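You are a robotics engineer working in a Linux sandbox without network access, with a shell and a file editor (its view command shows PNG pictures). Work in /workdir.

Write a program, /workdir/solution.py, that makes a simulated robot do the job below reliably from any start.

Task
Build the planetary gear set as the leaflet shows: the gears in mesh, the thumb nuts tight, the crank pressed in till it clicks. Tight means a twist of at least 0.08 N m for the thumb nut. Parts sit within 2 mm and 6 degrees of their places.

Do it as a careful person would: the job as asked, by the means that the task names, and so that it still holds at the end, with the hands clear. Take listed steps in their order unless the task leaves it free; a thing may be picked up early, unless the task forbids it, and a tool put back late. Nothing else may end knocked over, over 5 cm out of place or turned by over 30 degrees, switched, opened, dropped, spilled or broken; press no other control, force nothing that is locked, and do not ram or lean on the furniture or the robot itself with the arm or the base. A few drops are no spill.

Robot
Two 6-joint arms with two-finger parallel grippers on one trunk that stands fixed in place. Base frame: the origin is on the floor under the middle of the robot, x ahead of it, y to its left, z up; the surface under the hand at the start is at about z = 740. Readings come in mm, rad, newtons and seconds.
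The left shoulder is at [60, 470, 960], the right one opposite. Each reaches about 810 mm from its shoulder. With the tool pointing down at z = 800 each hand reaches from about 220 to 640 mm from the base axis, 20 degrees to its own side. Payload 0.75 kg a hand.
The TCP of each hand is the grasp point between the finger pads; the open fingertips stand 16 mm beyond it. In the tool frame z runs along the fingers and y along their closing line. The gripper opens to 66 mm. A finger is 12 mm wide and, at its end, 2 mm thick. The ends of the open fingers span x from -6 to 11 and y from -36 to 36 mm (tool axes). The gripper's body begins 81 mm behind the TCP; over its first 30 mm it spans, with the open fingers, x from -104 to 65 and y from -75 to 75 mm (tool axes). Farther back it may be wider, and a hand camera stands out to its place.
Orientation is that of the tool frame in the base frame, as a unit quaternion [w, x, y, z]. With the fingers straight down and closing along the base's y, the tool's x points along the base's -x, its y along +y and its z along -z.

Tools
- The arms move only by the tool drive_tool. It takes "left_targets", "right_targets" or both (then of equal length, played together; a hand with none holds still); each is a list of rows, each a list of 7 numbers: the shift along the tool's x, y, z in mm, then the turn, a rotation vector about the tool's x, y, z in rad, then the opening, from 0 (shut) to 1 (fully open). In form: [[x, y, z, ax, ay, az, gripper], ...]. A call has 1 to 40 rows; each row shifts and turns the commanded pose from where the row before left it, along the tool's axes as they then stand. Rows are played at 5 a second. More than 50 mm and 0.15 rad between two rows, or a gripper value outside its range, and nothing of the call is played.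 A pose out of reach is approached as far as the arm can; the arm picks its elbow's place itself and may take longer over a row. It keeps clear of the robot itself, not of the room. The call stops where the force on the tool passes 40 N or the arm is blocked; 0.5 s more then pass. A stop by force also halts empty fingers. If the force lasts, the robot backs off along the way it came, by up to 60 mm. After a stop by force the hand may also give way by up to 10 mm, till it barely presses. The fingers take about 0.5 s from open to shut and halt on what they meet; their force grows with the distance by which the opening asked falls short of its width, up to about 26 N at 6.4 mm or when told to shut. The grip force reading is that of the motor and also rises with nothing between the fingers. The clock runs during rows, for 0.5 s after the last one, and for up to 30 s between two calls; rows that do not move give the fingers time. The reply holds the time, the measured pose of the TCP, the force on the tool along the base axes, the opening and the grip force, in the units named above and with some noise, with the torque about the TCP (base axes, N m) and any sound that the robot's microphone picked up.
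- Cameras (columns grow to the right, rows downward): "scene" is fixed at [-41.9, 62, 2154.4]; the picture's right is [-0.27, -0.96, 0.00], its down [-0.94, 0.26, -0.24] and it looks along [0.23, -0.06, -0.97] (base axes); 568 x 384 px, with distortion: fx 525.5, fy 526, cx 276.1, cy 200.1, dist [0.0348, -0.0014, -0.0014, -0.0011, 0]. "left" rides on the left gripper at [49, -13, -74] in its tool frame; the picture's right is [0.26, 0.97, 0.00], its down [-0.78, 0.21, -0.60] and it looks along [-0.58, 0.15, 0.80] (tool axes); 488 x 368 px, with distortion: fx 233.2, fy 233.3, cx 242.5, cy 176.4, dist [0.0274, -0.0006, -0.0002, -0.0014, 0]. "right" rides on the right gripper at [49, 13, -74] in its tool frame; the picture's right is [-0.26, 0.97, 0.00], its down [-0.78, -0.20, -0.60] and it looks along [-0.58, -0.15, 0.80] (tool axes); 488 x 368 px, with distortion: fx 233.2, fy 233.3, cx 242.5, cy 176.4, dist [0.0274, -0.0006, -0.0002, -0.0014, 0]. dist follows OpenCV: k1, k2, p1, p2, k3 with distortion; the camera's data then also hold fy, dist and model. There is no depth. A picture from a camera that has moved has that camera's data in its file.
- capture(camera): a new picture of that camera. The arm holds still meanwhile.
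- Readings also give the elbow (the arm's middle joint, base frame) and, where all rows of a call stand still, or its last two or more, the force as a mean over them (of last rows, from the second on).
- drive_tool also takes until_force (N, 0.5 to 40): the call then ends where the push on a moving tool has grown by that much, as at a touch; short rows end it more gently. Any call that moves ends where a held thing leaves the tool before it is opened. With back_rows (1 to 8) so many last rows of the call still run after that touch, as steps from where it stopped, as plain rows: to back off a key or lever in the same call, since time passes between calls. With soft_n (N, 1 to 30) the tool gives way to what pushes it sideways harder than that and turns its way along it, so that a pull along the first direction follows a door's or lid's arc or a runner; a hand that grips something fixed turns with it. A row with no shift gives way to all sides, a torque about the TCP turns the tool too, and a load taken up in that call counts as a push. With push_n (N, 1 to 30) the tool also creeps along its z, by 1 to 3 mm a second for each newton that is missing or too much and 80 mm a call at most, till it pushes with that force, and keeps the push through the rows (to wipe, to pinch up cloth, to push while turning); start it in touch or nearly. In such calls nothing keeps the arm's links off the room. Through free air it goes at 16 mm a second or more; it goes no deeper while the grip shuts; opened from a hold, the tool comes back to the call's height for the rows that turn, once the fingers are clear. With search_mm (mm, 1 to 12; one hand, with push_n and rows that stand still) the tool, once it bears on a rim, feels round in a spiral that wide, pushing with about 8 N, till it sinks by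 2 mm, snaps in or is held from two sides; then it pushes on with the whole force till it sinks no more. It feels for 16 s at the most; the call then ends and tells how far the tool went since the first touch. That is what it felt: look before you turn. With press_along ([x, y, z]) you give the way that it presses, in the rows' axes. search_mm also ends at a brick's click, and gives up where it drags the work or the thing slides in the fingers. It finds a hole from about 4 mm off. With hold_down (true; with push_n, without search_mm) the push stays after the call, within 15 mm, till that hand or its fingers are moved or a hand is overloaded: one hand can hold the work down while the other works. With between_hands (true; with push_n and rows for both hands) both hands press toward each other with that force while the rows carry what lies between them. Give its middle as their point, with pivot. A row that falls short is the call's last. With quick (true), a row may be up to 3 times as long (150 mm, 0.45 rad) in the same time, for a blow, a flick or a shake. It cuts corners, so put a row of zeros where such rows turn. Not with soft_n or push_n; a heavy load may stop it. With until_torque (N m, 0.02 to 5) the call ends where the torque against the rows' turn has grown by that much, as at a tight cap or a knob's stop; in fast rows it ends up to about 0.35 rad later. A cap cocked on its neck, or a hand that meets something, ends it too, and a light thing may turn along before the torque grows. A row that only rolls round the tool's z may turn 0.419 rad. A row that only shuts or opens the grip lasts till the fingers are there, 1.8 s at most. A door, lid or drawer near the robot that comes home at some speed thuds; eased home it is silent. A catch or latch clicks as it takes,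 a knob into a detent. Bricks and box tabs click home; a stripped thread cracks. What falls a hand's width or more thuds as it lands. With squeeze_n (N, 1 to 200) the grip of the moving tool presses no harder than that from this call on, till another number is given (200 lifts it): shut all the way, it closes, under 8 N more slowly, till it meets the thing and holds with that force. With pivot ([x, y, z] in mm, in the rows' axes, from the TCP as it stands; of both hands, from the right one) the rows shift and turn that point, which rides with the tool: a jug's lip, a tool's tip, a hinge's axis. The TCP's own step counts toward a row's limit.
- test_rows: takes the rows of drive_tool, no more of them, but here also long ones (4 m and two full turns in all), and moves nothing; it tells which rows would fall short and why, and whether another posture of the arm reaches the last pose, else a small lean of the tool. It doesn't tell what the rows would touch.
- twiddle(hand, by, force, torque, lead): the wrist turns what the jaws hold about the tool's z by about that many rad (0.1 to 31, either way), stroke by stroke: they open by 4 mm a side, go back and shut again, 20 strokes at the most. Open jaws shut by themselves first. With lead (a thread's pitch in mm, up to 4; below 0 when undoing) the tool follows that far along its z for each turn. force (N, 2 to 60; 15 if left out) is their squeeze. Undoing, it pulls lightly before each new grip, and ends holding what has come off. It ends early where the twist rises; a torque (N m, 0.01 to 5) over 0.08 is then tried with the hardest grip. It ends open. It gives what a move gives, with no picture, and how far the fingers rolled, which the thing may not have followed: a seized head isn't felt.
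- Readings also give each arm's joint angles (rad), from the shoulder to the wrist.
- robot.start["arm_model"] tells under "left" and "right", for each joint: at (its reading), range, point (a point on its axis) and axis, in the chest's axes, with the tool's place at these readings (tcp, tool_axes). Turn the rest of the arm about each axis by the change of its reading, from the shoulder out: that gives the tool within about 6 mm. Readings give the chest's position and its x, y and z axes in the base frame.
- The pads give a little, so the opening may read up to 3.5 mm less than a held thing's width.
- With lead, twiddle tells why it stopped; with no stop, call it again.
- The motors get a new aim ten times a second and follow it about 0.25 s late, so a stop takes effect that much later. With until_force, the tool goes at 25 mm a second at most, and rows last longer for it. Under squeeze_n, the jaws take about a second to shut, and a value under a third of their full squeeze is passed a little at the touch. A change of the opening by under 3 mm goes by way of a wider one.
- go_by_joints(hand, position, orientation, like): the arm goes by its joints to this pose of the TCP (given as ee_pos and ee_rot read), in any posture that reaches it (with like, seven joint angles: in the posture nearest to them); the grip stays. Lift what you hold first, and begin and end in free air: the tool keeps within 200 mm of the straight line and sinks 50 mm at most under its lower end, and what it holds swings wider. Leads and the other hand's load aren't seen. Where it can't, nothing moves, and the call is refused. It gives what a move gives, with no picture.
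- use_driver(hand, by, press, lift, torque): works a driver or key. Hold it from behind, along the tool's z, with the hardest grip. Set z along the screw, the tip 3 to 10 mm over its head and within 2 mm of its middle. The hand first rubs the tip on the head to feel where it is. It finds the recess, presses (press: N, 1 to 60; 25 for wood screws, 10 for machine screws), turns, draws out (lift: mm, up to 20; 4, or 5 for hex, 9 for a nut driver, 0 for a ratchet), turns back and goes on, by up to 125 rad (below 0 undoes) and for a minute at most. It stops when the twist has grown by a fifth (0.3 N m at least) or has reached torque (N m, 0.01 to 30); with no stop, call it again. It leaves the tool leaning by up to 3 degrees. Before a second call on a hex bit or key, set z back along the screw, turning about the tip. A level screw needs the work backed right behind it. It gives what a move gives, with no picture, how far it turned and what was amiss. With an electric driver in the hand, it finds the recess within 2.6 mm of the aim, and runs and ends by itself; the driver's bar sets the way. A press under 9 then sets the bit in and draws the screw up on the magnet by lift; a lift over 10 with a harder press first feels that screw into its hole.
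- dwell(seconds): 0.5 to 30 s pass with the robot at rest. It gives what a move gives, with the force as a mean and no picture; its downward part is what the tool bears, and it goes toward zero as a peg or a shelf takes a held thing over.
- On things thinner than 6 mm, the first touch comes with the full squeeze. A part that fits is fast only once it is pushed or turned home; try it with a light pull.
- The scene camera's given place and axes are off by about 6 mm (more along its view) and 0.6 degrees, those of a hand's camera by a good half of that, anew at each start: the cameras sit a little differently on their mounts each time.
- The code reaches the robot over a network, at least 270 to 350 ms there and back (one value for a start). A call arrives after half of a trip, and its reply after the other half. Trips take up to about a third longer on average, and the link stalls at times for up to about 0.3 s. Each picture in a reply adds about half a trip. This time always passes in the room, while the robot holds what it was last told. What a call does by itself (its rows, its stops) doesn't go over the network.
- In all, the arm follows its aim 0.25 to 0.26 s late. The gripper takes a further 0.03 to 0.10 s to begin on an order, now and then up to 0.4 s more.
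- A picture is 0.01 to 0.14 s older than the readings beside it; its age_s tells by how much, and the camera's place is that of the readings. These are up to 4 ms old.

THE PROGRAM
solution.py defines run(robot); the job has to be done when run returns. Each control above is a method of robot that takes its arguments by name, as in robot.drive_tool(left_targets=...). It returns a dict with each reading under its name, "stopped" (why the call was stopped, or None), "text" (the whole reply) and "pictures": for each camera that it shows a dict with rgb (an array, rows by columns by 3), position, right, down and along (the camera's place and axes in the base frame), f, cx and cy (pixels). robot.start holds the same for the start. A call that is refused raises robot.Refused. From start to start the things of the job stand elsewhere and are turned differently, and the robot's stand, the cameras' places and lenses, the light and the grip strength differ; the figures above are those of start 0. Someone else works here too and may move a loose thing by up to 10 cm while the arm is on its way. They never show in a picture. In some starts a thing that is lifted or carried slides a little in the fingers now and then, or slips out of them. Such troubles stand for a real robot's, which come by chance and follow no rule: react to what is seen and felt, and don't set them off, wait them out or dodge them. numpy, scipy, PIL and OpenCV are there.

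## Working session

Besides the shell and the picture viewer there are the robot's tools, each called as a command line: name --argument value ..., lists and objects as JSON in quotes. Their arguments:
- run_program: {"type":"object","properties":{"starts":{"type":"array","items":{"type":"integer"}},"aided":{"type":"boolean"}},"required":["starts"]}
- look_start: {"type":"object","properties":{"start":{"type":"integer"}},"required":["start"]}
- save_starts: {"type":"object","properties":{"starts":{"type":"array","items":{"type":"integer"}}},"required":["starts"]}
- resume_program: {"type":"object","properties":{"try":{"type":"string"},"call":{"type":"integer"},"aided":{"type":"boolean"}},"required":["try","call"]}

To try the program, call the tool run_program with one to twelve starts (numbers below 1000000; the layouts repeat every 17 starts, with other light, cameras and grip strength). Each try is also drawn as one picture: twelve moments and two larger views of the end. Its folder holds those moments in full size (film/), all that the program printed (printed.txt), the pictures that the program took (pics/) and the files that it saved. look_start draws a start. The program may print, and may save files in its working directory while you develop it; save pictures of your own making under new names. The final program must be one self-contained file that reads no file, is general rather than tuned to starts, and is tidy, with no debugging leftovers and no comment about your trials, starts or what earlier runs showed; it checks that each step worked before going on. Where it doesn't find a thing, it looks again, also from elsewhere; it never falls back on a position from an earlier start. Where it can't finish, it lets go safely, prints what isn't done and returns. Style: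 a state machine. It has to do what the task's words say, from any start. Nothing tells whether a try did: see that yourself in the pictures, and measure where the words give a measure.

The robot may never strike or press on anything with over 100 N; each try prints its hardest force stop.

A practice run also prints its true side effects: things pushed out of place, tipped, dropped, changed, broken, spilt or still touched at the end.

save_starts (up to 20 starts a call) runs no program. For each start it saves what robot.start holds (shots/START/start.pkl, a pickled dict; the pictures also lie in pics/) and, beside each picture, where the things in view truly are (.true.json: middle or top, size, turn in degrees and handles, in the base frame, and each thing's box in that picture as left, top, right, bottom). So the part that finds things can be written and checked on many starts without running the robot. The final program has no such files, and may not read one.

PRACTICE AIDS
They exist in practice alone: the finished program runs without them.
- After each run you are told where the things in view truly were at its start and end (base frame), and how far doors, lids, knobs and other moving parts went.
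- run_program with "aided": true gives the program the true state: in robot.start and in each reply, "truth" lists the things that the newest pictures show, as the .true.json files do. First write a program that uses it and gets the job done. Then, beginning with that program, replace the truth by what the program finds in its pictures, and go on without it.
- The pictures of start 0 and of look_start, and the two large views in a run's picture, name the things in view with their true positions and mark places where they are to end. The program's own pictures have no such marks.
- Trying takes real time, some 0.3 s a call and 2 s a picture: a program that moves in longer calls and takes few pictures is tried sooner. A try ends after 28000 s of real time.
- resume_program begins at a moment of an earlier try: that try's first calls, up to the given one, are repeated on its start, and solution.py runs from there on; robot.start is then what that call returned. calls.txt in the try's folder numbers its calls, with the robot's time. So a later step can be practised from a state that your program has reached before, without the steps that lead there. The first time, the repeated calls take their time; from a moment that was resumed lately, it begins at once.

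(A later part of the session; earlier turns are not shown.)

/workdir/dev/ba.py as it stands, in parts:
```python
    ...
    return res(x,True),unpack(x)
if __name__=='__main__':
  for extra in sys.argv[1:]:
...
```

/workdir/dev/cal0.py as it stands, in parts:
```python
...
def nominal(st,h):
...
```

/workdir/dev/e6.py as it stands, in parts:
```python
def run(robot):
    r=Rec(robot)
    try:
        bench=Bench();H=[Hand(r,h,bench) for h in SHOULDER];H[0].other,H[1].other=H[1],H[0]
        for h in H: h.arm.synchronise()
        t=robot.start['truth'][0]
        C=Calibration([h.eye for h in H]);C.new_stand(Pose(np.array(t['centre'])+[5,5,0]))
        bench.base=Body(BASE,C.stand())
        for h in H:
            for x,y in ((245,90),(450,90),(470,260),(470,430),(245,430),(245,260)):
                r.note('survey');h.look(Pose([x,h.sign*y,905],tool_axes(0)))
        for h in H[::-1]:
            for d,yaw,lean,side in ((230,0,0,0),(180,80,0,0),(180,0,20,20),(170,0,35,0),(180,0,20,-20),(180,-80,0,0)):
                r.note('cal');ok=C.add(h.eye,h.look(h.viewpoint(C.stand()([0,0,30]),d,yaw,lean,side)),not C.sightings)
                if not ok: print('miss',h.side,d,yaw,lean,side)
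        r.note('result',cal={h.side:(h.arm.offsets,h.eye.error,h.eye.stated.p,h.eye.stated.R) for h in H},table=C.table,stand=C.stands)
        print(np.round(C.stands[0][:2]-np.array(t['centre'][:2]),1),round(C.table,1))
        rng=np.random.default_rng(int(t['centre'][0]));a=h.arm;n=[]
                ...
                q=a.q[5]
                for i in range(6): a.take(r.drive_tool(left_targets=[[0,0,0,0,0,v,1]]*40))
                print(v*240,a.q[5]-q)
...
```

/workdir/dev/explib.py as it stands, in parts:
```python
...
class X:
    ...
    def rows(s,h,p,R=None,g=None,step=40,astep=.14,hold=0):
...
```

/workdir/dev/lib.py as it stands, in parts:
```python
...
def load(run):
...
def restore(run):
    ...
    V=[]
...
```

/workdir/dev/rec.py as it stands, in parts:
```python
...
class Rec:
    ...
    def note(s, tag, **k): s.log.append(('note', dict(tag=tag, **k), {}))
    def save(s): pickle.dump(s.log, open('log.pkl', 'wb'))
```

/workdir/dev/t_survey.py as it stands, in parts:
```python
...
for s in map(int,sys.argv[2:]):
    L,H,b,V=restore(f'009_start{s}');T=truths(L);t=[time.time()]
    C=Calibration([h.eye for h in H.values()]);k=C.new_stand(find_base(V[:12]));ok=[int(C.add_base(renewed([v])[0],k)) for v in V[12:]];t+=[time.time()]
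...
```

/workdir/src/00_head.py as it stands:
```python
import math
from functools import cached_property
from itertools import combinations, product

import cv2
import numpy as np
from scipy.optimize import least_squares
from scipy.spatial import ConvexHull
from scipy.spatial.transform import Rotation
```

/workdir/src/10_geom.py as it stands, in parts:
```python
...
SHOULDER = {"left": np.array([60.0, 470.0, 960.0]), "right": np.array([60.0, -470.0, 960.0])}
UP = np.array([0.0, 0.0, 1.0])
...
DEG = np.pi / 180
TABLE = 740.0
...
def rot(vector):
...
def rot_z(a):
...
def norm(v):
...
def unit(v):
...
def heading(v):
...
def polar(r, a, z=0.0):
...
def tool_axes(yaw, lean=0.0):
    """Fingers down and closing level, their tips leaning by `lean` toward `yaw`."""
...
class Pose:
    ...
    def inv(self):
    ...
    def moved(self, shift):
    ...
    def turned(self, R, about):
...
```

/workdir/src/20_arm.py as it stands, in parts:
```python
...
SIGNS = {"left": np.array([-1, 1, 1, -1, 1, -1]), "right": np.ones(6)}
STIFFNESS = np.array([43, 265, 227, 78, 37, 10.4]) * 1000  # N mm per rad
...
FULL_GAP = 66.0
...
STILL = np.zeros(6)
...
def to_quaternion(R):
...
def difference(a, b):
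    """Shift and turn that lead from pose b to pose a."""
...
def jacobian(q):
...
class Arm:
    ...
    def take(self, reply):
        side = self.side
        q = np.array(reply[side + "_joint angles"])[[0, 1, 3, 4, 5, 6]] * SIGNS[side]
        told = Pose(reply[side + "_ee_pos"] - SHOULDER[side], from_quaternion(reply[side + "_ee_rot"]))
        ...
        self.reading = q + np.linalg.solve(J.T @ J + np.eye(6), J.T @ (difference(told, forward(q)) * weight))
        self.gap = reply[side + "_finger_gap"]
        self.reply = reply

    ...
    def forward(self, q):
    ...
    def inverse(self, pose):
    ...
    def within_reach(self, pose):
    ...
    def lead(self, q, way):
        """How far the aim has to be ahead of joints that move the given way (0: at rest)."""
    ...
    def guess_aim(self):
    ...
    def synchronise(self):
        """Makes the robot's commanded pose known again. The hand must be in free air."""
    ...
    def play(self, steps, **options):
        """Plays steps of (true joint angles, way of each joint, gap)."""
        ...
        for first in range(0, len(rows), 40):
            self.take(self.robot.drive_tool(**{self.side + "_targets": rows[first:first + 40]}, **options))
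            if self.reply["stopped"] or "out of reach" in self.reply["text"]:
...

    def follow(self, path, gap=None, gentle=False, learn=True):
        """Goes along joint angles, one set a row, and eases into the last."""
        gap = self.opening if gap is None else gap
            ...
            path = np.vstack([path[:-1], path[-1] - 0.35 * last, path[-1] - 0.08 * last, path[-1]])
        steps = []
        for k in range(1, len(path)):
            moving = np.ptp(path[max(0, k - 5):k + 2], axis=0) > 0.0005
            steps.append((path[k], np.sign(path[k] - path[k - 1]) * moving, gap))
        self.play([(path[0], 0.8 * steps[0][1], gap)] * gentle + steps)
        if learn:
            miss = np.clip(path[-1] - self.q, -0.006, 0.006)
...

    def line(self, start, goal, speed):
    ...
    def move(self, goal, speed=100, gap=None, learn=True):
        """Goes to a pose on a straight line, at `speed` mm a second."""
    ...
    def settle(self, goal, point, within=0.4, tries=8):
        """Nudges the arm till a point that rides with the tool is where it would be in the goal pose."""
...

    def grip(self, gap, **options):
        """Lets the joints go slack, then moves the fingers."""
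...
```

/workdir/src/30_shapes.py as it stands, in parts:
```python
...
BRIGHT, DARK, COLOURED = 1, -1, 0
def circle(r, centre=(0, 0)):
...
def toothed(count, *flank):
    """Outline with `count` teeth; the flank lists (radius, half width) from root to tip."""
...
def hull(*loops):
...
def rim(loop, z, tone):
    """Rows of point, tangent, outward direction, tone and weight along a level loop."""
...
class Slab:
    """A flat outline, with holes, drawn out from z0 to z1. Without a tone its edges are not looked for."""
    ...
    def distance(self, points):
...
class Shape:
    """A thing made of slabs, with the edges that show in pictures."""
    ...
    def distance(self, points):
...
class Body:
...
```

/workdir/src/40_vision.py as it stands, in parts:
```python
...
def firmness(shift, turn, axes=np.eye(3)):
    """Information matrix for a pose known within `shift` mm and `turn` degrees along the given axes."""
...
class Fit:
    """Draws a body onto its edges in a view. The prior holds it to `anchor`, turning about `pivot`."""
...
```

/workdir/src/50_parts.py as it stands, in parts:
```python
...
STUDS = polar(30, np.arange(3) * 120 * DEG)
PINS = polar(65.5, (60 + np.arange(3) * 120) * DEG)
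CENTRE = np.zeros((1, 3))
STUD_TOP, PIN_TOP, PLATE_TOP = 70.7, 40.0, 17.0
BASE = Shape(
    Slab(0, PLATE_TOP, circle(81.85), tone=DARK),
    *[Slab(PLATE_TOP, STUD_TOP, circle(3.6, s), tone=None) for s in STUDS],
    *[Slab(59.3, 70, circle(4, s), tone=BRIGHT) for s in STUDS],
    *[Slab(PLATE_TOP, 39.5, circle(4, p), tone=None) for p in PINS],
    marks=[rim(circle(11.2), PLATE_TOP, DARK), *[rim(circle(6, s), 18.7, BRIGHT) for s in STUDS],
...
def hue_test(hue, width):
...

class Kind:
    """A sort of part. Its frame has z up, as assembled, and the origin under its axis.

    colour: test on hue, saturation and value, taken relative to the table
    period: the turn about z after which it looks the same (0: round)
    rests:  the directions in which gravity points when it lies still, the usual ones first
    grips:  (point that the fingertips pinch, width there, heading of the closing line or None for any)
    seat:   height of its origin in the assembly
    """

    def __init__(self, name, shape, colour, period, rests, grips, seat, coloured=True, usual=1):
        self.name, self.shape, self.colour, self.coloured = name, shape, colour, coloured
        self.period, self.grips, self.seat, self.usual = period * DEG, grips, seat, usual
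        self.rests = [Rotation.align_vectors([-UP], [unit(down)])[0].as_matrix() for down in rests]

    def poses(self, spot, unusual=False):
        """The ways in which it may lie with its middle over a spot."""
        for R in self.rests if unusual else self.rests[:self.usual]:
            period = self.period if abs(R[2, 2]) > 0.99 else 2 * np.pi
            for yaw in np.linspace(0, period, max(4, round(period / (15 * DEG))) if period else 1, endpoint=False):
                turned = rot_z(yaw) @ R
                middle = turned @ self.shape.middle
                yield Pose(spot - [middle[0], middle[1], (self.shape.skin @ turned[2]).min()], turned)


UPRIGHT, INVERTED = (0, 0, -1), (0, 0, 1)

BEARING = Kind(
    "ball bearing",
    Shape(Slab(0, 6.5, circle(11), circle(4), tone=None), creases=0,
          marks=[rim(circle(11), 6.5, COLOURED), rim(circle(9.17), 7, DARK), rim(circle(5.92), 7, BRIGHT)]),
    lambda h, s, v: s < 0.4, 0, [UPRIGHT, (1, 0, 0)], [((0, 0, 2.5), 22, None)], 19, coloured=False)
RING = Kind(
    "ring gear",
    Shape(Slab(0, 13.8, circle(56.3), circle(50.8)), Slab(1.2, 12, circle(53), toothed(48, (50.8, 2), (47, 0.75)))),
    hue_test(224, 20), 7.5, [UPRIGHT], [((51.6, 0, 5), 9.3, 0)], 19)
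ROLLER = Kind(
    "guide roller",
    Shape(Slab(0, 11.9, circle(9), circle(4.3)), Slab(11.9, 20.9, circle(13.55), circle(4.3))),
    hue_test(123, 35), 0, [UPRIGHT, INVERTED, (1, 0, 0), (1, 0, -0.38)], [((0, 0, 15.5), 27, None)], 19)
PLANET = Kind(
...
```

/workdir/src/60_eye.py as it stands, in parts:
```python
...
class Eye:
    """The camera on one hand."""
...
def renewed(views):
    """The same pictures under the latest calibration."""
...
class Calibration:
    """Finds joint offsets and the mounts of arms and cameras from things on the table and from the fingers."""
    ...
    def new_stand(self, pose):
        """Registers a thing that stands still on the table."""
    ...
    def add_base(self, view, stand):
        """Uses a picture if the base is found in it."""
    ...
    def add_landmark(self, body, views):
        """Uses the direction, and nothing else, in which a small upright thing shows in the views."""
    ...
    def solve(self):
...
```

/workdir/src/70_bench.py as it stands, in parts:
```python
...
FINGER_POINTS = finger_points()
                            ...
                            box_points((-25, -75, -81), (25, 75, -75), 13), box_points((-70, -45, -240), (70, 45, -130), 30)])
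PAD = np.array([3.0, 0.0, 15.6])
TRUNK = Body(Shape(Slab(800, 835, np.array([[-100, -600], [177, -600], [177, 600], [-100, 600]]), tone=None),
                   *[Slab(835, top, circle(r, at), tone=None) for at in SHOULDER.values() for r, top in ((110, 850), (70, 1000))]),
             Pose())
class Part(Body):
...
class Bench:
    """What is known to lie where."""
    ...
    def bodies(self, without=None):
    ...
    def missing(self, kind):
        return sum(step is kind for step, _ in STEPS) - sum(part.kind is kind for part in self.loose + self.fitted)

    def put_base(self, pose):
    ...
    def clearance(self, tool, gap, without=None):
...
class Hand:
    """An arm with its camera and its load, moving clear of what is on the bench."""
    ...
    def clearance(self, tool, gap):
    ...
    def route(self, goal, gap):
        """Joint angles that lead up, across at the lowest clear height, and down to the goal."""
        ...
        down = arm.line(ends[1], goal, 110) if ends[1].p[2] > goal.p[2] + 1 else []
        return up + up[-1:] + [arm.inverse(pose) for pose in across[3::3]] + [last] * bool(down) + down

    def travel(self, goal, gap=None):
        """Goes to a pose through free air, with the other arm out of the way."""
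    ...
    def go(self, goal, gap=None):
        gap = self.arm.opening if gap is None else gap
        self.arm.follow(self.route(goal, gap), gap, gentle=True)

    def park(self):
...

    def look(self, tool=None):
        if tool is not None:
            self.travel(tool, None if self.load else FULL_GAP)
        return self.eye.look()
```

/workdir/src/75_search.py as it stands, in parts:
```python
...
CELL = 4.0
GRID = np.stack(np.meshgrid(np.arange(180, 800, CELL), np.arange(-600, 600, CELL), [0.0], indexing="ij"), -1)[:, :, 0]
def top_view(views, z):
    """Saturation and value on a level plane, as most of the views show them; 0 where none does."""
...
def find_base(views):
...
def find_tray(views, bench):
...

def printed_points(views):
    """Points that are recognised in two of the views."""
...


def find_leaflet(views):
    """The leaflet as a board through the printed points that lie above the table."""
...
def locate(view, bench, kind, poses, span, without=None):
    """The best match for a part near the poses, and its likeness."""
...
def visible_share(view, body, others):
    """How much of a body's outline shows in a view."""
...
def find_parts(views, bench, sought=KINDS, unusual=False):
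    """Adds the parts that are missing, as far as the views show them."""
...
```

```bash
cd /workdir && python - <<'E'
p='src/50_parts.py';s=open(p).read()
s=s[:s.index("class Kind")]+'''class Kind:
    """A sort of part. Its frame has z up, as assembled, and the origin under its axis.

    colour: test on hue, saturation and value, taken relative to the table
    period: the turn about z, in degrees, after which it looks the same (0: round)
    rests:  the directions in which gravity points when it lies still; the first `usual` ones are tried first
    grips:  (point that the fingertips pinch along x, width there)
    """

    def __init__(self, name, shape, colour, period, rests, grips, coloured=True, usual=1):
        self.name, self.shape, self.colour, self.coloured = name, shape, colour, coloured
        self.period, self.grips, self.usual = period * DEG, grips, usual
        self.rests = [Rotation.align_vectors([-UP], [unit(down)])[0].as_matrix() for down in rests]

    def lying(self, spot, R):
        """Its pose when it lies turned by R with its middle over a spot."""
        middle = R @ self.shape.middle
        return Pose(spot - [middle[0], middle[1], (self.shape.skin @ R[2]).min()], R)

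    def poses(self, spot, unusual=False):
        """The ways in which it may lie at a spot."""
        for R in self.rests if unusual else self.rests[:self.usual]:
            period = self.period if abs(R[2, 2]) > 0.99 else 2 * np.pi
            for yaw in np.linspace(0, period, max(4, round(period / (15 * DEG))) if period else 1, endpoint=False):
                yield self.lying(spot, rot_z(yaw) @ R)


UPRIGHT, INVERTED, ON_SIDE = (0, 0, -1), (0, 0, 1), (0, 1, 0)

BEARING = Kind(
    "ball bearing",
    Shape(Slab(0, 6.5, circle(11), circle(4), tone=None), creases=0,
          marks=[rim(circle(11), 6.5, COLOURED), rim(circle(9.17), 7, DARK), rim(circle(5.92), 7, BRIGHT)]),
    lambda h, s, v: s < 0.4, 0, [UPRIGHT, ON_SIDE], [((0, 0, 5.6), 22)], coloured=False)
RING = Kind(
    "ring gear",
    Shape(Slab(0, 13.8, circle(56.3), circle(50.8)), Slab(1.2, 12, circle(53), toothed(48, (50.8, 2), (47, 0.75)))),
    hue_test(224, 20), 7.5, [UPRIGHT], [((51.4, 0, 6), 9.3)])
ROLLER = Kind(
    "guide roller",
    Shape(Slab(0, 11.9, circle(9), circle(4.3)), Slab(11.9, 20.9, circle(13.55), circle(4.3))),
    hue_test(123, 35), 0, [UPRIGHT, ON_SIDE, INVERTED, (0, 1, -0.38)], [((0, 0, 17.3), 27)])
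PLANET = Kind(
    "planet gear",
    Shape(Slab(0, 1.55, circle(15), circle(11), tone=None),
          Slab(1.55, 11.6, toothed(18, (15.55, 1.02), (17.6, 1.4), (19.62, 0.48)), circle(11)),
          Slab(7.75, 23.1, circle(14), circle(7.14))),
    hue_test(50, 14), 20, [UPRIGHT, ON_SIDE, INVERTED, (0, 1, 0.48)], [((0, 0, 19), 28)])
SUN = Kind(
    "sun gear",
    Shape(Slab(0, 6, circle(3.9)), Slab(7.85, 17.5, toothed(12, (9.4, 1.07), (11.6, 1.33), (13.54, 0.41))),
          Slab(6, 35, circle(9)), Slab(35, 46.8, circle(9), circle(5.13))),
    hue_test(1, 13), 30, [UPRIGHT, (0, 1, 0.15), INVERTED], [((0, 0, 38), 18), ((0, 0, 43), 18)])
SLEEVE = Kind(
    "spacer sleeve", Shape(Slab(0, 25.3, circle(6.5), circle(4.17)), marks=[rim(circle(4.17), 25.3, DARK)]),
    lambda h, s, v: (s < 0.25) & (v > 0.55), 0, [UPRIGHT, ON_SIDE], [((0, 0, 22), 13)], coloured=False)
SPIDER = Kind(
    "spider plate",
    Shape(Slab(0, 8.9, circle(18), circle(9.5)),
          *[Slab(0, 8.9, hull(circle(9, (30, 0)), [(12, 9), (12, -9)]) @ rot_z(-heading(s))[:2, :2], circle(4.4, s))
            for s in STUDS]),
    hue_test(25, 11), 120, [UPRIGHT], [((10.5, 0, 6), 57)])
NUT = Kind(
    "thumb nut",
    Shape(Slab(0, 2.2, circle(8), tone=None), Slab(2.2, 14, toothed(12, (11.27, 2.6), (11.94, 1)), tone=DARK),
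          marks=[rim(circle(5.78), 14, BRIGHT)], creases=0),
    lambda h, s, v: (v < 0.75) & (s < 0.33) | hue_test(38, 15)(h, s, v), 30, [UPRIGHT, ON_SIDE], [((0, 0, 7), 23.8)],
    coloured=False)
CRANK = Kind(
    "crank",
    Shape(Slab(0, 1.4, circle(3.3)), Slab(1.4, 12, circle(4.7)), Slab(12, 32, circle(7.8)),
          Slab(32, 42, hull(circle(10.9), circle(8, (42, 0)))),
          Slab(42, 60, circle(7, (42, 0))), Slab(60, 61.9, circle(5, (42, 0)))),
    hue_test(274, 25), 360, [(0.09, 1, 0), (0.09, -1, 0), (-0.38, 0, 0.92), (0.56, 0, -0.83)],
    [((42, 0, 53), 14), ((0, 0, 22), 15.6)], usual=4)

KINDS = [RING, PLANET, ROLLER, SUN, SPIDER, CRANK, NUT, BEARING, SLEEVE]

# The leaflet's steps. `entry` and `seat` are the heights at which a part first meets its place and at which it is home.
Step = namedtuple("Step", "kind site entry seat")
STEPS = [Step(kind, site, entry, seat) for kind, sites, entry, seat in [
    (BEARING, STUDS, STUD_TOP, 19), (BEARING, CENTRE, PLATE_TOP, 12), (RING, CENTRE, 21, 19), (ROLLER, PINS, PIN_TOP, 19),
    (PLANET, STUDS, 31, 19), (SUN, CENTRE, 24, 12.5), (SLEEVE, STUDS, STUD_TOP, 26), (SPIDER, CENTRE, STUD_TOP, 51.7),
    (NUT, STUDS, STUD_TOP, 60.7), (CRANK, CENTRE, 59.3, 47.3)] for site in sites]
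'''
open(p,'w').write(s)
p='src/00_head.py';s=open(p).read();s=s.replace("from functools","from collections import Counter, namedtuple\nfrom functools");open(p,'w').write(s)
p='src/70_bench.py';s=open(p).read()
s=s.replace("PAD = np.array([3.0, 0.0, 15.6])","PAD, FINGERTIP = np.array([3.0, 0.0, 13.0]), np.array([3.0, 0.0, 15.6])").replace("177","183")
s=s.replace("sum(step is kind for step, _ in STEPS)","sum(step.kind is kind for step in STEPS)")
open(p,'w').write(s)
p='src/20_arm.py';s=open(p).read()
s=s.replace('''        steps = []
        for k in range(1''','''        if gentle and np.abs(path[1] - path[0]).max() > 0.012:
            path = np.vstack([path[0], path[0] + [[0.15], [0.5]] * (path[1] - path[0]), path[1:]])
        steps = []
        for k in range(1''')
s=s.replace('''    def grip(self''','''    def bend(self, force):
        """How far the joints' aim has to be set off for the tool to exert a force."""
        return jacobian(self.q)[:3].T @ force / STIFFNESS

    def grip(self''')
open(p,'w').write(s)
E
cat > src/80_plan.py <<'E'


# ---------------------------------------------------------------- choosing grips

Plan = namedtuple("Plan", "cost hand grasp width opening")
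TURNS = np.arange(0, 360, 15) * DEG


def spun(pose, angles):
    return [pose @ Pose(R=rot_z(a)) for a in angles]


def lean_of(tool):
    return math.acos(min(1.0, max(-1.0, -tool.R[2, 2])))


class Planner:
    """Chooses hand, grip and tool poses for taking one part somewhere."""

    def __init__(self, hands, bench, part):
        self.hands, self.bench, self.part, self.kind = hands, bench, part, part.kind

    def best(self, hand, tools, gap):
        """The cost and the number of the best of some tool poses, each to be reached from above."""
        arm, best = hand.arm, (np.inf, None)
        for strain, k in sorted((arm.strain(tool), k) for k, tool in enumerate(tools)):
            if strain >= best[0] - 0.3:
                break
            above = tools[k].moved(70 * UP)
            room = self.bench.clearance(tools[k], gap, self.part)
            if room > 0.4 and arm.strain(above) < np.inf and self.bench.clearance(above, gap, self.part) > 0.4:
                best = min(best, (strain + max(0, 3 / room - 0.6), k), key=lambda option: option[0])
        return best

    def grasps(self, source, target, upright):
        """Tool poses in the part's frame, with their cost and the part's width, that suit both ends of the way."""
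        for (point, width), side, lean in product(self.kind.grips, (1, -1), [0] if upright else range(-180, 180, 5)):
            if side < 0 and point[0] == 0 and self.kind is not CRANK and abs(target.R[2, 2]) > 0.99:
                continue
            grasp = Pose(point, tool_axes(side * np.pi / 2, lean * DEG)) @ Pose(-PAD * [not upright, 1, 1])
            leans = lean_of(target @ grasp), min(lean_of(frame @ grasp) for frame in self.frames(source)[:2])
            finger = FINGER_POINTS + [0, width / 2 + 1.5, 0]
            if max(leans) < 58 * DEG and self.kind.shape.distance(grasp(np.vstack([finger, finger * [1, -1, 1]]))).min() > 0.5:
                yield 2 * (leans[0] ** 2 + leans[1] ** 2), grasp, width

    def frames(self, pose):
        """The turns of a part about its axis that offer the fingers the same grips."""
        if self.kind.period > 1:
            return spun(pose, np.arange(0, 6.28, self.kind.period))
        if abs(pose.R[2, 2]) > 0.95:
            return spun(pose, TURNS)
        return spun(pose, math.atan2(-pose.R[2, 0], pose.R[2, 1]) + np.array([0, np.pi]))

    def transfer(self, source, targets, upright=False):
        """The best plan for taking the part from one pose to any of the targets, or None."""
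        best = Plan(np.inf, None, None, 0, 0)
        frames = [frame for frame in self.frames(source) if abs(frame.R[2, 0]) < 0.6]
        for cost, grasp, width in sorted(self.grasps(source, targets[0], upright), key=lambda option: option[0]):
            for hand in self.hands if cost < best.cost - 0.2 else ():
                for spare in 12, 6:
                    opening = min(FULL_GAP, width + spare)
                    pick, k = self.best(hand, [frame @ grasp for frame in frames], opening)
                    if pick < 2:
                        break
                if cost + pick < best.cost:
                    total = cost + pick + self.best(hand, [target @ grasp for target in targets], width + 3)[0]
                    if total < best.cost:
                        best = Plan(total, hand, source.inv() @ frames[k] @ grasp, width, opening)
        return best if best.hand else None
E
cat > src/90_job.py <<'E'


# ---------------------------------------------------------------- the job

SURVEY = [(245, 20), (350, 20), (450, 90), (470, 260), (470, 430), (245, 430), (245, 230)]
ROUND_THE_BASE = [(230, 0, 0, 0), (180, 80, 0, 0), (180, 0, 20, 20), (170, 0, 35, 0), (180, 0, 20, -20), (180, -80, 0, 0)]


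class Job:
    """The state machine. Each state returns the next one, or None at the end."""

    def __init__(self, robot):
        self.robot, self.bench = robot, Bench()
        self.hands = [Hand(robot, side, self.bench) for side in SHOULDER]
        self.hands[0].other, self.hands[1].other = self.hands[::-1]
        self.calibration = Calibration([hand.eye for hand in self.hands])
        self.todo = list(STEPS)
        self.tries = Counter()
        self.views = []
        self.tabletop = self.base_goal = None
        self.part = self.plan = self.hand = self.resting_places = None

    def run(self):
        state = self.survey
        while state:
            state = self.enter(state)

    def enter(self, state):
        return state()

    @property
    def step(self):
        return self.todo[0]

    # ---- getting to know the bench

    def survey(self):
        for hand in self.hands:
            hand.arm.synchronise()
        self.views = [hand.look(Pose([x, hand.sign * y, 905], tool_axes(0))) for hand in self.hands for x, y in SURVEY]
        self.bench.base = Body(BASE, find_base(self.views))
        return self.calibrate

    def calibrate(self):
        bench, calibration = self.bench, self.calibration
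        stand = calibration.new_stand(bench.base.pose)
        for hand, viewpoint in product(self.hands[::-1], ROUND_THE_BASE):
            self.views.append(hand.look(hand.viewpoint(bench.base.middle, *viewpoint)))
            calibration.add_base(self.views[-1], stand)
            bench.put_base(calibration.stand(stand))
        views = renewed(self.views)
        bench.leaflet = find_leaflet(views)
        find_parts(views, bench, [ROLLER, PLANET, SPIDER, SUN])
        for part in bench.loose:
            calibration.add_landmark(part, [view for view in views if norm(view.camera.p - part.middle) < 400
                                            and visible_share(view, part, bench.bodies(part)) > 0.85])
        calibration.solve()
        bench.put_base(calibration.stand(stand))
        return self.take_stock

    def take_stock(self):
        bench, views = self.bench, renewed(self.views)
        bench.loose = []
        bench.tray = find_tray(views, bench)
        find_parts(views, bench)
        self.tabletop = find_tabletop(views, bench)
        return self.make_room

    # ---- bringing the base within reach of both arms

    def lane(self, goal, points):
        """How far points lie from what the base sweeps on its way to a goal."""
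        way, points = (goal - self.bench.base.pose.p)[:2], (points - self.bench.base.pose.p)[..., :2]
        return norm(points - np.clip(points @ way / (way @ way + 1e-9), 0, 1)[..., None] * way) - BASE.radius

    def in_the_way(self, goal):
        return [part for part in self.bench.loose if self.lane(goal, part.pose(part.shape.skin[::5])).min() < 10]

    def awkwardness(self, spot):
        near, far = sorted(norm((spot - hand.arm.shoulder.p)[:2]) for hand in self.hands)
        return max(0, near - 548) + max(0, far - 615) / 15 + max(0, far - 640) / 5

    def make_room(self):
        bench, here = self.bench, self.bench.base.pose.p
        near, far = sorted(norm((here - hand.arm.shoulder.p)[:2]) for hand in self.hands)
        if near < 556 and (far < 640 or self.tries["slide"]):
            self.base_goal = None
            return self.choose
        fixed = np.vstack([body.pose(body.shape.skin) for body in (bench.tray, bench.leaflet) if body])
        spots = [spot + TABLE * UP for spot in GRID[::2, ::2][self.tabletop[::2, ::2] > BASE.radius + 10]
                 if self.awkwardness(spot) < 25 and norm(spot[:2] - here[:2]) < 280]
        spots = [spot for spot in spots if self.lane(spot, fixed).min() > min(15, self.lane(here, fixed).min() - 1)]
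        self.base_goal = min(spots, key=lambda s: self.awkwardness(s) + norm(s - here) / 60 + len(self.in_the_way(s)))
        for self.part in self.in_the_way(self.base_goal):
            return self.plan_clearing
        return self.slide_base

    def free_spots(self, near):
        """Bare places on the table for the present part, the nearest first."""
        size = self.part.shape.size
        spots = GRID[self.tabletop > size + 15] + TABLE * UP
        if self.base_goal is not None:
            spots = spots[self.lane(self.base_goal, spots) > size + 25]
        things = np.vstack([body.pose(body.shape.skin) for body in self.bench.bodies(self.part)])
        room = cKDTree(things[:, :2]).query(spots[:, :2])[0] - size
        for body in self.bench.bodies(self.part):
            room[body.distance(spots + 2 * UP) < 0] = 0
        cost = norm((spots - near)[:, :2]) + 3 * np.maximum(45 - room, 0) + 1e6 * (room < 15)
        while cost.min() < 1e6:
            spot = spots[cost.argmin()]
            cost[norm(spots - spot) < 45] = 1e6
            yield spot

    def plan_clearing(self):
        part = self.part
        for spot in self.free_spots(part.middle):
            self.resting_places = [part.kind.lying(spot, rot_z(a) @ part.pose.R) for a in TURNS]
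            self.plan = Planner(self.hands, self.bench, part).transfer(part.pose, self.resting_places)
            if self.plan:
                return self.approach

    def slide_base(self):
        bench = self.bench
        self.tries["slide"] += 1
        way = unit(self.base_goal - bench.base.pose.p)
        post = max(bench.base.pose(np.vstack([STUDS + 55 * UP, PINS + 26 * UP])),
                   key=lambda p: unit((p - bench.base.pose.p)[:2]) @ way[:2])
        end = post + self.base_goal - bench.base.pose.p
        tools = [Pose(post, tool_axes(yaw, lean * DEG)) @ Pose(-PAD) for yaw in TURNS for lean in range(0, 50, 10)]
        options = [(hand.arm.strain(tool) + hand.arm.strain(tool.moved(end - post)) + lean_of(tool), hand, tool)
                   for hand in self.hands for tool in tools]
        _, hand, tool = next(option for option in sorted(options, key=lambda option: option[0])
                             if bench.clearance(option[2], 24) > 3)
        arm = hand.arm
        hand.travel(tool.moved(30 * UP), 24)
        arm.move(tool, 50)
        arm.grip(0)
        bend = arm.bend(3.5 * way)
        for _ in range(40):
            left = (end - arm.pose(PAD)) @ way
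            if left < 3:
                break
            wanted = arm.inverse(tool.moved(end - post - max(0, left - 14) * way))
            arm.play([(q + bend, np.sign(wanted - arm.q), 0) for q in np.linspace(arm.q, wanted, 3)[1:]])
            bend += 0.5 * (wanted - arm.q)
        bench.put_base(bench.base.pose.moved((arm.pose(PAD) - post) * [1, 1, 0]))
        arm.grip(24)
        stand = self.calibration.new_stand(bench.base.pose)
        for hand, viewpoint in product([hand, hand.other], [(200, 0, 10, 0), (170, 0, 25, 0)]):
            self.calibration.add_base(hand.look(hand.viewpoint(bench.base.middle, *viewpoint)), stand)
            bench.put_base(self.calibration.stand(stand))
        return self.make_room

    # ---- fetching a part

    def seats(self, height):
        """The poses that the present step's part may have over its place."""
        step, base = self.step, self.bench.base.pose
        yaws = np.arange(0, 360, 5) * DEG if step.kind is RING else TURNS
        if step.kind is SPIDER:
            yaws = TURNS[::8]
        elif step.kind in (PLANET, SUN) and any(part.kind is RING for part in self.bench.fitted):
            ring = next(heading(base.R.T @ part.pose.R[:, 0]) for part in self.bench.fitted if part.kind is RING)
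            site = heading(step.site)
            meshing = site + (48 * (ring - site) + np.pi) / 18 if step.kind is PLANET else -4 * ring
            yaws = meshing + np.arange(0, 6.28, step.kind.period)
        return spun(base @ Pose(step.site + height * UP), yaws)

    @property
    def depth(self):
        """The height down to which the fingers can take the present step's part."""
        return max(self.step.seat, PLATE_TOP + 5 - self.step.kind.grips[0][0][2])

    def choose(self):
        if not self.todo:
            return self.finish
        kind = self.step.kind
        parts = [part for part in self.bench.loose if part.kind is kind]
        plans = [(Planner(self.hands, self.bench, part).transfer(part.pose, self.seats(self.depth), kind is NUT), part)
                 for part in parts]
        self.resting_places = None
        self.plan, self.part = min(plans, key=lambda option: option[0].cost if option[0] else np.inf)
        return self.approach if self.plan else self.plan_relay

    def plan_relay(self):
        """Finds a place on the table from which the part can be taken to its seat."""
        part, seats = self.part, self.seats(self.depth)
        planner = Planner(self.hands, self.bench, part)
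        hand = min(self.hands, key=lambda h: norm(h.arm.shoulder.p - seats[0].p))
        for spot, rest in product(list(self.free_spots(np.array([320, 90 * hand.sign, 0])))[:8], part.kind.rests[:2]):
            places = [part.kind.lying(spot, rot_z(a) @ rest) for a in TURNS]
            if not planner.transfer(part.pose, places):
                continue
            if rest[2, 2] > 0.99 and part.kind.period < 1:
                places *= bool(planner.transfer(places[0], seats, part.kind is NUT))
            else:
                onward = [(planner.transfer(place, seats, part.kind is NUT), place) for place in places]
                places = [place for _, place in sorted(((plan.cost, place) for plan, place in onward if plan), key=lambda o: o[0])[:5]]
            self.plan, self.resting_places = places and planner.transfer(part.pose, places), places
            if self.plan:
                return self.approach

    def approach(self):
        part, plan = self.part, self.plan
        self.hand = hand = plan.hand
        for _ in range(3):
            hand.travel(hand.arm.within_reach((part.pose @ plan.grasp).moved(40 * UP)), plan.opening)
            view = hand.look()
            turns = np.arange(-2, 2) * part.kind.period / 4 if 0 < part.kind.period < 1 else [0]
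            score, seen = locate(view, self.bench, part.kind, spun(part.pose, turns), 10, part)
            self.seen = score, seen
            if score < 0.5:
                self.bench.loose.remove(part)
                return self.look_around
            shift, part.pose = norm(seen.middle - part.middle), seen.pose
            if shift < 5:
                break
        return self.grasp

    def look_around(self):
        hand, spot = self.hand, self.part.middle
        views = []
        for yaw in 0, 60, -60:
            views.append(hand.look(hand.viewpoint(spot, 300, yaw)))
            find_parts(views, self.bench, unusual=yaw != 0)
            if not self.bench.missing(self.part.kind):
                return self.make_room if self.base_goal is not None else self.choose

    def grasp(self):
        part, hand, arm = self.part, self.hand, self.hand.arm
        tool = part.pose @ self.plan.grasp
        arm.follow(arm.line(arm.pose, tool.moved(25 * UP), 60) + arm.line(tool.moved(25 * UP), tool, 60), gentle=True)
        arm.settle(tool, PAD, 0.55)
        hand.hold = arm.pose.inv() @ part.pose
        hand.hold.p[1] -= hand.hold(self.plan.grasp(PAD))[1]
        arm.grip(0)
        hand.load = part
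        self.bench.loose.remove(part)
        self.shut = hand.look()
        return self.carry

    def carry(self):
        hand = self.hand
        targets = self.resting_places or self.seats(self.depth)
        _, k = Planner(self.hands, self.bench, self.part).best(hand, [t @ hand.hold.inv() for t in targets], self.plan.width + 2)
        if k is None:
            k = max(range(len(targets)), key=lambda k: self.bench.clearance(targets[k] @ hand.hold.inv(), self.plan.width) - 0.2 * hand.arm.strain(targets[k] @ hand.hold.inv()))
        self.target = targets[k]
        rise = next((rise for rise in range(100, 10, -3) if self.bench.room(self.target.moved(rise * UP)(self.part.shape.skin)) < 8), 12)
        hand.travel(hand.arm.within_reach(self.target.moved((rise + 5) * UP) @ hand.hold.inv()))
        return self.set_down if self.resting_places else self.sight

    def see_load(self, view):
        hand, kind = self.hand, self.part.kind
        expected, pinch = view.tool @ hand.hold, hand.hold.inv()(PAD)
        axes = np.c_[np.cross(view.tool.R[:, 1], UP), view.tool.R[:, 1], UP]
        loose = Fit(view, Body(kind.shape, expected), firmness((2, 0.3, 2), (3, 6, 4), axes), windows=(6, 4, 3, 2, 1.5), pivot=pinch)
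        firm = Fit(view, Body(kind.shape, loose.pose), firmness((1, 0.3, 0.3), (1, 1, 3), axes), windows=(2, 1.5), anchor=expected, pivot=pinch)
        self.load_fits = expected, loose, firm
        hand.hold = view.tool.inv() @ (firm if firm.quality > loose.quality - 0.05 else loose).pose

    def see_base(self, view, load=()):
        bench = self.bench
        local = bench.base.pose.inv()
        guides = [Body(part.shape, local @ part.pose) for part in bench.fitted if part.kind is ROLLER]
        others = [body for body in bench.bodies(bench.base) if body is not TRUNK] + list(load)
        fit = Fit(view, Body(Assembly(BASE, guides), bench.base.pose), firmness((3, 3, 0.5), (0.15, 0.15, 3)), others, (6, 4, 3, 2, 1.5),
                  anchor=Pose([*bench.base.pose.p[:2], TABLE], rot_z(heading(bench.base.pose.R[:, 0]))))
        self.base_fit = fit
        bench.put_base(fit.pose)
        for part in bench.fitted:
            if part.kind is RING:
                others = bench.bodies(part) + list(load)
                part.pose = max((Fit(view, Body(part.shape, pose), firmness((1, 1, 0.5), (0.2, 0.2, 3)), others, (3, 2, 1.5))
                                 for pose in spun(part.pose, np.arange(-2, 2) * RING.period / 4)), key=lambda f: f.support).pose

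    def set_down(self):
        hand, arm = self.hand, self.hand.arm
        self.see_load(hand.look())
        tool = self.target @ hand.hold.inv()
        arm.move(tool.moved(3 * UP), 50)
        arm.move(arm.pose.moved((tool.p[2] - 1 - arm.pose.p[2]) * UP), 15, learn=False)
        self.part.pose = self.target.moved((arm.pose.p - tool.p) * [1, 1, 0])
        arm.grip(self.plan.width + 5)
        hand.load = None
        self.bench.loose.append(self.part)
        return self.make_room if self.base_goal is not None else self.choose

    # ---- putting a part in

    def tool_at(self, height):
        return self.target.moved((self.bench.base.pose(self.step.site)[2] + height - self.target.p[2]) * UP) @ self.hand.hold.inv()

    def height(self):
        return self.bench.base.pose.inv()(self.hand.arm.pose(self.hand.hold.p))[2]

    def sight(self):
        hand = self.hand
        view = hand.look()
        self.see_load(view)
        held = view.tool @ hand.hold
        self.see_base(view, [Body(self.part.shape, held)])
        seats = self.seats(self.step.seat)
        self.target = min(seats, key=lambda seat: norm(difference(seat, held)[3:]))
        if self.step.kind not in (PLANET, SUN, SPIDER):
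            self.target = self.target @ Pose(R=rot_z(heading(self.target.R.T @ held.R[:, 0])))
        return self.insert

    def lower(self, height, speed, twist=0.0):
        """Lowers the part to a height, feeling round where it catches."""
        arm = self.hand.arm
        goal = arm.pose.moved((height - self.height()) * UP)
        arm.move(goal, speed, learn=False)
        for radius in 0.6, 1.2, 1.8:
            if self.height() < height + 1.3:
                return True
            axis = goal(self.hand.hold.p)
            press = goal.moved(max(0, self.height() - height - 3) * UP)
            angles = np.arange(1, 12) * 0.7
            arm.follow([arm.inverse(press.turned(rot_z(twist * math.sin(a)), axis).moved(polar(radius, a))) for a in angles]
                       + [arm.inverse(press)], learn=False)
            self.wiggles += 1
            if press.p[2] > goal.p[2] and arm.pose.p[2] < press.p[2] + 1.5:
                arm.move(goal, speed, learn=False)
        return self.height() < height + 1.3

    def insert(self):
        step, hand, arm = self.step, self.hand, self.hand.arm
        self.wiggles = 0
        over, mouth = self.tool_at(self.height() - 3), self.tool_at(step.entry + 2)
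        arm.follow(arm.line(arm.pose, over, 40) + arm.line(over, mouth, 60), gentle=True)
        arm.settle(mouth, hand.hold.p)
        if step.kind is NUT:
            return self.screw
        twist = 0.4 * step.kind.period if step.kind in (PLANET, SUN) else 1.5 * DEG * (step.kind is SPIDER)
        self.entered = self.lower(max(step.entry - 4.5, self.depth - 1), 15, twist)
        if self.entered and self.height() > self.depth + 0.3:
            self.lower(self.depth - 0.5, 35, twist)
        self.reached = self.height()
        return self.release

    def screw(self):
        arm = self.hand.arm
        arm.move(arm.pose.moved(-5 * UP), 15, learn=False)
        self.reached = self.height()
        for _ in range(3):
            arm.take(self.robot.twiddle(hand=arm.side, by=31, torque=0.14, lead=1.25))
            if self.height() < self.step.seat + 1:
                break
        arm.guess_aim()
        arm.opening = arm.gap
        return self.release

    def release(self):
        hand = self.hand
        hand.arm.grip(self.plan.width + 4)
        hand.load, self.part.pose = None, self.target
        self.bench.fitted.append(self.part)
        return self.press if self.step.kind is CRANK else self.inspect

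    def press(self):
        hand = min(self.hands, key=lambda h: norm(h.arm.shoulder.p - self.target.p))
        arm, top = hand.arm, self.target([0, 0, 42])
        tool = Pose(top, tool_axes(heading(top - arm.shoulder.p))) @ Pose(-FINGERTIP)
        hand.travel(tool.moved(45 * UP), 0)
        hand.look()
        arm.move(tool.moved(13 * UP))
        arm.settle(tool.moved(13 * UP), FINGERTIP)
        arm.move(tool, 20, learn=False)
        for force in range(4, 34, 4):
            arm.play([(arm.q + arm.bend(-force * UP), STILL, 0)])
            if "click" in arm.reply["text"]:
                break
        arm.grip(0)
        self.hand = hand
        return self.inspect

    def inspect(self):
        hand = self.hand
        view = hand.look(hand.arm.within_reach(hand.arm.pose.moved(max(30, TABLE + 110 - hand.arm.pose.p[2]) * UP)), hand.arm.opening)
        if not hand.arm.aim_known:
            hand.arm.synchronise()
        self.see_base(view)
        self.todo.pop(0)
        return self.choose

    def finish(self):
        for hand in self.hands:
            hand.look(hand.viewpoint(self.bench.base.middle, 170, 0, 45))
            hand.park()
E
python - <<'E'
p='/workdir/src/75_search.py';s=open(p).read()
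s=s.replace('''def printed_points''','''def find_tabletop(views, bench):
    """For each grid cell, how far it lies inside the part of the table that is seen to be free to use."""
    saturation, value = top_view(views, TABLE)
    surface = ((value > 0.62) & (saturation < 0.3)).astype(np.uint8)
    things = np.vstack([body.pose(body.shape.skin) for body in bench.bodies(TRUNK) if body is not bench.leaflet])
    cv2.fillPoly(surface, [np.round((hull(things[:, :2]) - GRID[0, 0, :2]) / CELL).astype(np.int32)[:, ::-1]], 1)
    surface = cv2.morphologyEx(surface, cv2.MORPH_CLOSE, np.ones((5, 5)))
    surface[(GRID[..., :2] < things[:, :2].min(0) - 20).any(-1) | (GRID[..., :2] > things[:, :2].max(0) + 20).any(-1)] = 0
    if bench.leaflet:
        surface[bench.leaflet.pose.inv()(GRID + TABLE * UP)[..., 2] < 0] = 0
    return CELL * cv2.distanceTransform(np.pad(surface, 1), cv2.DIST_L2, 5)[1:-1, 1:-1]


def printed_points''')
open(p,'w').write(s)
p='/workdir/src/30_shapes.py';s=open(p).read()
s+='''

class Assembly:
    """A shape with bodies on it whose edges count as its own."""

    def __init__(self, shape, bodies):
        self.members, self.middle, self.hides = [shape, *bodies], shape.middle, shape.hides

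    def edges(self, eye):
        return np.vstack([member.edges(eye) for member in self.members])
'''
open(p,'w').write(s)
p='/workdir/src/70_bench.py';s=open(p).read()
s=s.replace('''    def look(self, tool=None):
        if tool is not None:
            self.travel(tool, None if self.load else FULL_GAP)''','''    def look(self, tool=None, gap=FULL_GAP):
        if tool is not None:
            self.travel(tool, gap)''')
# keep the old opening while going up
s=s.replace('''        return up + up[-1:] + [arm.inverse(pose) for pose in across[3::3]] + [last] * bool(down) + down''','''        return up + up[-1:], [arm.inverse(pose) for pose in across[3::3]] + [last] * bool(down) + down''')
s=s.replace('''        self.arm.follow(self.route(goal, gap), gap, gentle=True)''','''        up, onward = self.route(goal, gap)
        self.arm.follow(up + onward, gap, gentle=True, keep=len(up) + 2 * bool(up))''')
open(p,'w').write(s)
p='/workdir/src/20_arm.py';s=open(p).read()
s=s.replace('''gentle=False, learn=True):
        """Goes along joint angles, one set a row, and eases into the last."""''','''gentle=False, learn=True, keep=0):
        """Goes along joint angles, one set a row, and eases into the last. The gap changes after `keep` rows."""''')
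s=s.replace("* moving, gap))\n        self.play([(path[0], 0.8 * steps[0][1], gap)]","* moving, gap if k > keep else self.opening))\n        self.play([(path[0], 0.8 * steps[0][1], steps[0][2])]")
s=s.replace("        if learn:","        if learn and self.aim_known:")
open(p,'w').write(s)
E
sed -i 's/from scipy.spatial import ConvexHull/from scipy.spatial import ConvexHull, cKDTree/' src/00_head.py
cat > dev/harness.py <<'E'


def _plain(x):
    if isinstance(x,Pose): return ('pose',x.p.copy(),x.R.copy())
    if isinstance(x,Part): return ('part',x.kind.name,_plain(x.pose))
    if isinstance(x,Fit): return ('fit',_plain(x.pose),x.quality,x.support)
    if isinstance(x,Hand): return x.side
    if isinstance(x,Kind): return x.name
    if isinstance(x,(list,tuple)): return [_plain(y) for y in x]
    if isinstance(x,Counter): return {str(k):v for k,v in x.items()}
    if isinstance(x,(int,float,str,bool,np.generic,type(None))) or isinstance(x,np.ndarray) and x.size<200: return x
class DevJob(Job):
    def enter(s,state):
        t0=time.process_time();s.robot.note('enter',state=state.__name__)
        try: return Job.enter(s,state)
        finally:
            b=s.bench;d={k:_plain(v) for k,v in vars(s).items() if k not in('views','todo','resting_places')}
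            s.robot.note('state',state=state.__name__,cpu=time.process_time()-t0,job=d,step=_plain(s.todo[:1]),relay=bool(s.resting_places),loose=_plain(b.loose),fitted=_plain(b.fitted),
                base=b.base and _plain(b.base.pose),tray=b.tray and _plain(b.tray.pose),leaflet=b.leaflet and (_plain(b.leaflet.pose),b.leaflet.shape.slabs[0].loops[0]),errors=s.calibration.errors.copy(),hold=s.hand and _plain(s.hand.hold),
                tabletop=s.tabletop if state.__name__=='take_stock' else None)
def run(robot):
    r=Rec(robot)
    try:
        j=DevJob(r);tweak(j,robot);j.run()
    except Exception: print(traceback.format_exc()[-500:])
    finally: r.save()
def tweak(j,robot): pass
E
cat > dev/sim.py <<'E'
"Dry run of the job with a kinematic robot, stored survey pictures and perfect later perception."
import sys; sys.path.insert(0,'dev')
import lib
from lib import *
class Sim:
    Refused=ValueError
    def __init__(s,start): s.start=start;s.t=0;s.pics=0
    def reply(s,h,T):
        q=inverse(Pose(T.p-SHOULDER[h],T.R));a=s.arms[h];q=q-a.lead(q+a.offsets,a.way);T=Pose(SHOULDER[h])@forward(q);j=q*SIGNS[h]
        return {h+'_joint angles':[j[0],j[1],0,*j[2:]],h+'_ee_pos':T.p,h+'_ee_rot':to_quaternion(T.R),h+'_finger_gap':s.gap(h),'stopped':None,'text':'click twist rose','time':s.t}
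    def gap(s,h):
        a=s.arms[h];j=s.job
        return max(a.opening,7 if s.state=='slide_base' else j.plan.width-1 if j.plan and (j.hand.load or s.state=='grasp') else 0) if j.hand or s.state=='slide_base' else a.opening
    def drive_tool(s,**k):
        h='left' if 'left_targets' in k else 'right';rows=np.array(k[h+'_targets']);s.t+=.8+.2*len(rows)
        assert norm(rows[:,:3]).max()<=50 and (norm(rows[:,3:6])<=np.where(norm(rows[:,[0,1,3,4]])==0,.419,.15)).all()
        return s.reply(h,s.arms[h].aim)
    def go_by_joints(s,hand,**k): s.t+=1.5;return s.reply(hand,s.arms[hand].aim)
    def twiddle(s,hand,**k): s.t+=40;return s.reply(hand,s.arms[hand].aim.moved([0,0,-8]))
def prepare(s):
    f=f'/tmp/stock{s}.pkl';L,H,b,V=restore(f'009_start{s}');r=Sim(L[0][2]);j=Job(r);r.arms={h.side:h.arm for h in j.hands};r.job=j
    E={h.side:h.eye for h in j.hands};V=[E[v.picture['cam']].view(dict(v.picture,eye=E[v.picture['cam']])) for v in V]
    K={k.name:k for k in KINDS};b=j.bench
    if not os.path.exists(f):
        j.views=V[:12];rest=V[12:];b.base=Body(BASE,find_base(j.views));look=Hand.look;Hand.look=lambda s,*a:renewed([rest.pop(0)])[0];j.calibrate();j.take_stock();Hand.look=look
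        pickle.dump((b.base.pose,b.tray,b.leaflet,[(p.kind.name,p.pose) for p in b.loose],j.tabletop,j.calibration.errors),open(f,'wb'))
    base,b.tray,b.leaflet,loose,j.tabletop,err=pickle.load(open(f,'rb'));b.base=Body(BASE,base);b.loose=[Part(K[n],p) for n,p in loose];setcal(j.hands,err)
    return j,r,V
if __name__=='__main__':
  J=[(s,*prepare(s)) for s in map(int,sys.argv[1:])]
  for s,j,r,V in J:
    def look(e): r.pics+=1;return e.view(dict(V[0].picture,eye=e,reading=e.arm.reading,gap=e.arm.gap))
    Eye.look=look;lib.locate=lambda view,bench,kind,poses,span,without=None:(1,Part(kind,without.pose));Job.see_load=Job.see_base=Job.is_seated=lambda *a:True;Calibration.add_base=lambda *a:True
    st=j.make_room;out=[];t0=time.time();b0=j.bench.base.pose.p.copy()
    try:
      while st:
        n=r.state=st.__name__;st=st()
        if n=='grasp': out.append('%s:%s%d'%(j.part.kind.name.split()[-1 if j.part.kind in(BEARING,NUT,ROLLER,SLEEVE) else 0][:3],j.hand.side[0],lean_of(j.hand.arm.pose)/DEG+.5)+('' if j.plan.cost<4 else '(%.0f)'%j.plan.cost)+('>' if j.resting_places else ''))
        if n=='slide_base': out.append('slide%s'%(j.bench.base.pose.p-b0)[:2].round())
    except Exception: import traceback;print(traceback.format_exc()[-600:])
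    print(s,n,len(j.todo),'t',round(r.t),'pics',r.pics,'cpu',round(time.time()-t0),*out,flush=True)
E
cat >> dev/lib.py <<'E'
def setcal(hands,err):
    for h,own in zip(hands,err.reshape(2,-1)*Calibration.SPREAD):
        eye=h.eye;eye.arm.offsets,eye.mount=own[:6],eye.stated.turned(rot(own[9:12]),eye.stated.p).moved(own[6:9]);eye.arm.shoulder=eye.arm.nominal@Pose(own[12:15],rot([*own[15:],0]))
E
export OMP_NUM_THREADS=1; python dev/sim.py 0 1 2 4 5 7 >/tmp/o1 2>&1 & python dev/sim.py 8 9 10 12 13 16 >/tmp/o2 2>&1; wait; cat /tmp/o1 /tmp/o2
```

```text
0 finish 0 t 757 pics 93 cpu 25 slide[-73. -15.] bea:l0 bea:l0 bea:l0 bea:l10 rin:r15 rol:l0 rol:l15 rol:l15 pla:r15 pla:r5 pla:r15 sun:l0 sle:l0 sle:r5 sle:l10 spi:r15 nut:l0 nut:l0 nut:l5> nut:l0 cra:l3> cra:l35(5)
1 plan_relay 1 t 727 pics 89 cpu 26 slide[-87. -68.] bea:l15 bea:l5 bea:l15 bea:l20 rin:r5 rol:l5 rol:l10 rol:l45(7)> rol:r5 pla:r0 pla:r0 pla:l45(5) sun:l15 sle:l15 sle:l5 sle:l25 spi:r5 nut:r0 nut:l20> nut:r0 nut:l20> nut:r0
2 finish 0 t 837 pics 105 cpu 25 pla:r5> rol:r0> nut:r0> slide[-138.  -56.] bea:l0 bea:l0 bea:l0 bea:l10 rin:r25 rol:l0 rol:r5 rol:l15 pla:l0 pla:r15 pla:r5 sun:l10 sle:l0 sle:l25 sle:l35(6) spi:r15 nut:l0 nut:l25> nut:l0 nut:l10> nut:l0 cra:l9> cra:l40(4)
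4 plan_relay 1 t 709 pics 92 cpu 23 sle:r0> nut:l0> slide[-70.  47.] bea:l0 bea:l0 bea:l0 bea:l10 rin:r15 rol:l0 rol:l5 rol:l20 pla:r15 pla:r15 pla:l40 sun:l35> sun:l0 sle:l5 sle:l0 sle:l10 spi:r15 nut:l0 nut:l0 nut:l20> nut:l0
5 finish 0 t 739 pics 90 cpu 23 slide[-46. -49.] bea:l0 bea:l0 bea:l0 bea:l10 rin:r5 rol:l0 rol:l10 rol:l20 pla:l0 pla:r15 pla:r5 sun:l25 sle:l0 sle:l5 sle:l0 spi:r15 nut:l0 nut:l0 nut:l20> nut:l0 cra:l29
7 finish 0 t 767 pics 96 cpu 34 slide[-47. -44.] bea:l0 bea:l0 bea:l0 bea:l10 rin:r15 rol:l0 rol:l5 rol:l15 pla:l10 pla:r5 pla:r20 sun:l0 sle:l0 sle:l0 sle:l0 spi:r15 nut:l0 nut:l10> nut:l0 nut:l15> nut:l0 cra:l8> cra:l45(4)
8 plan_relay 1 t 655 pics 83 cpu 18 slide[-41.  17.] bea:l0 bea:l0 bea:l0 bea:l10 rin:r5 rol:l5 rol:l5 rol:r10 pla:r15 pla:r15 pla:r5 sun:l0 sle:l0 sle:l0 sle:r5 spi:r15 nut:l0 nut:l25> nut:l0 nut:r0
9 finish 0 t 827 pics 99 cpu 23 slide[-31.  26.] bea:l20 bea:l5 bea:l20 bea:l20 rin:r5 rol:r10 rol:r0 rol:l15> rol:r0 pla:r0 pla:r5 pla:r0 sun:l15 sle:r10 sle:l5 sle:l35(5) spi:r15 nut:r15> nut:r0 nut:l15> nut:r0 nut:l15> nut:r0 cra:l35(4)
10 finish 0 t 822 pics 102 cpu 32 sle:l0> slide[-97.  14.] bea:l0 bea:l0 bea:l5 bea:l10 rin:r5 rol:l0 rol:l5 rol:l10 pla:l15 pla:r5 pla:r15 sun:l0 sle:l0 sle:l10 sle:l10 spi:r10 nut:l5> nut:l0 nut:r15> nut:l0 nut:l20> nut:l0 cra:l20> cra:l35(7)
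12 plan_relay 17 t 105 pics 16 cpu 54 slide[-28.   1.] bea:l5 bea:l10 bea:l15
Traceback (most recent call last):
  File "/workdir/dev/sim.py", line 37, in <module>
    n=r.state=st.__name__;st=st()
                             ~~^^
  File "/workdir/dev/../src/90_job.py", line 182, in choose
    self.plan, self.part = min(plans, key=lambda option: option[0].cost if option[0] else np.inf)
                           ~~~^^^^^^^^^^^^^^^^^^^^^^^^^^^^^^^^^^^^^^^^^^^^^^^^^^^^^^^^^^^^^^^^^^^
ValueError: min() iterable argument is empty

13 choose 6 t 437 pics 66 cpu 16 slide[-113.  -14.] bea:l10 bea:l10 bea:l25 bea:l20(4) rin:r5 rol:l5 rol:l20> rol:r0 rol:l30> rol:r10 pla:r5 pla:r0 pla:r5 sun:r5 sle:l15 sle:l25
16 plan_relay 1 t 780 pics 98 cpu 24 cra:r36> rol:r5> pla:l5> nut:l0> slide[-213.   -5.] bea:l0 bea:l0 bea:l0 bea:l10 rin:r15 rol:l0 rol:r5 rol:l10 pla:l5 pla:r15 pla:r5 sun:l0 sle:l0 sle:l0 sle:l25 spi:r15 nut:l0 nut:r25> nut:l0 nut:l20> nut:l0
```

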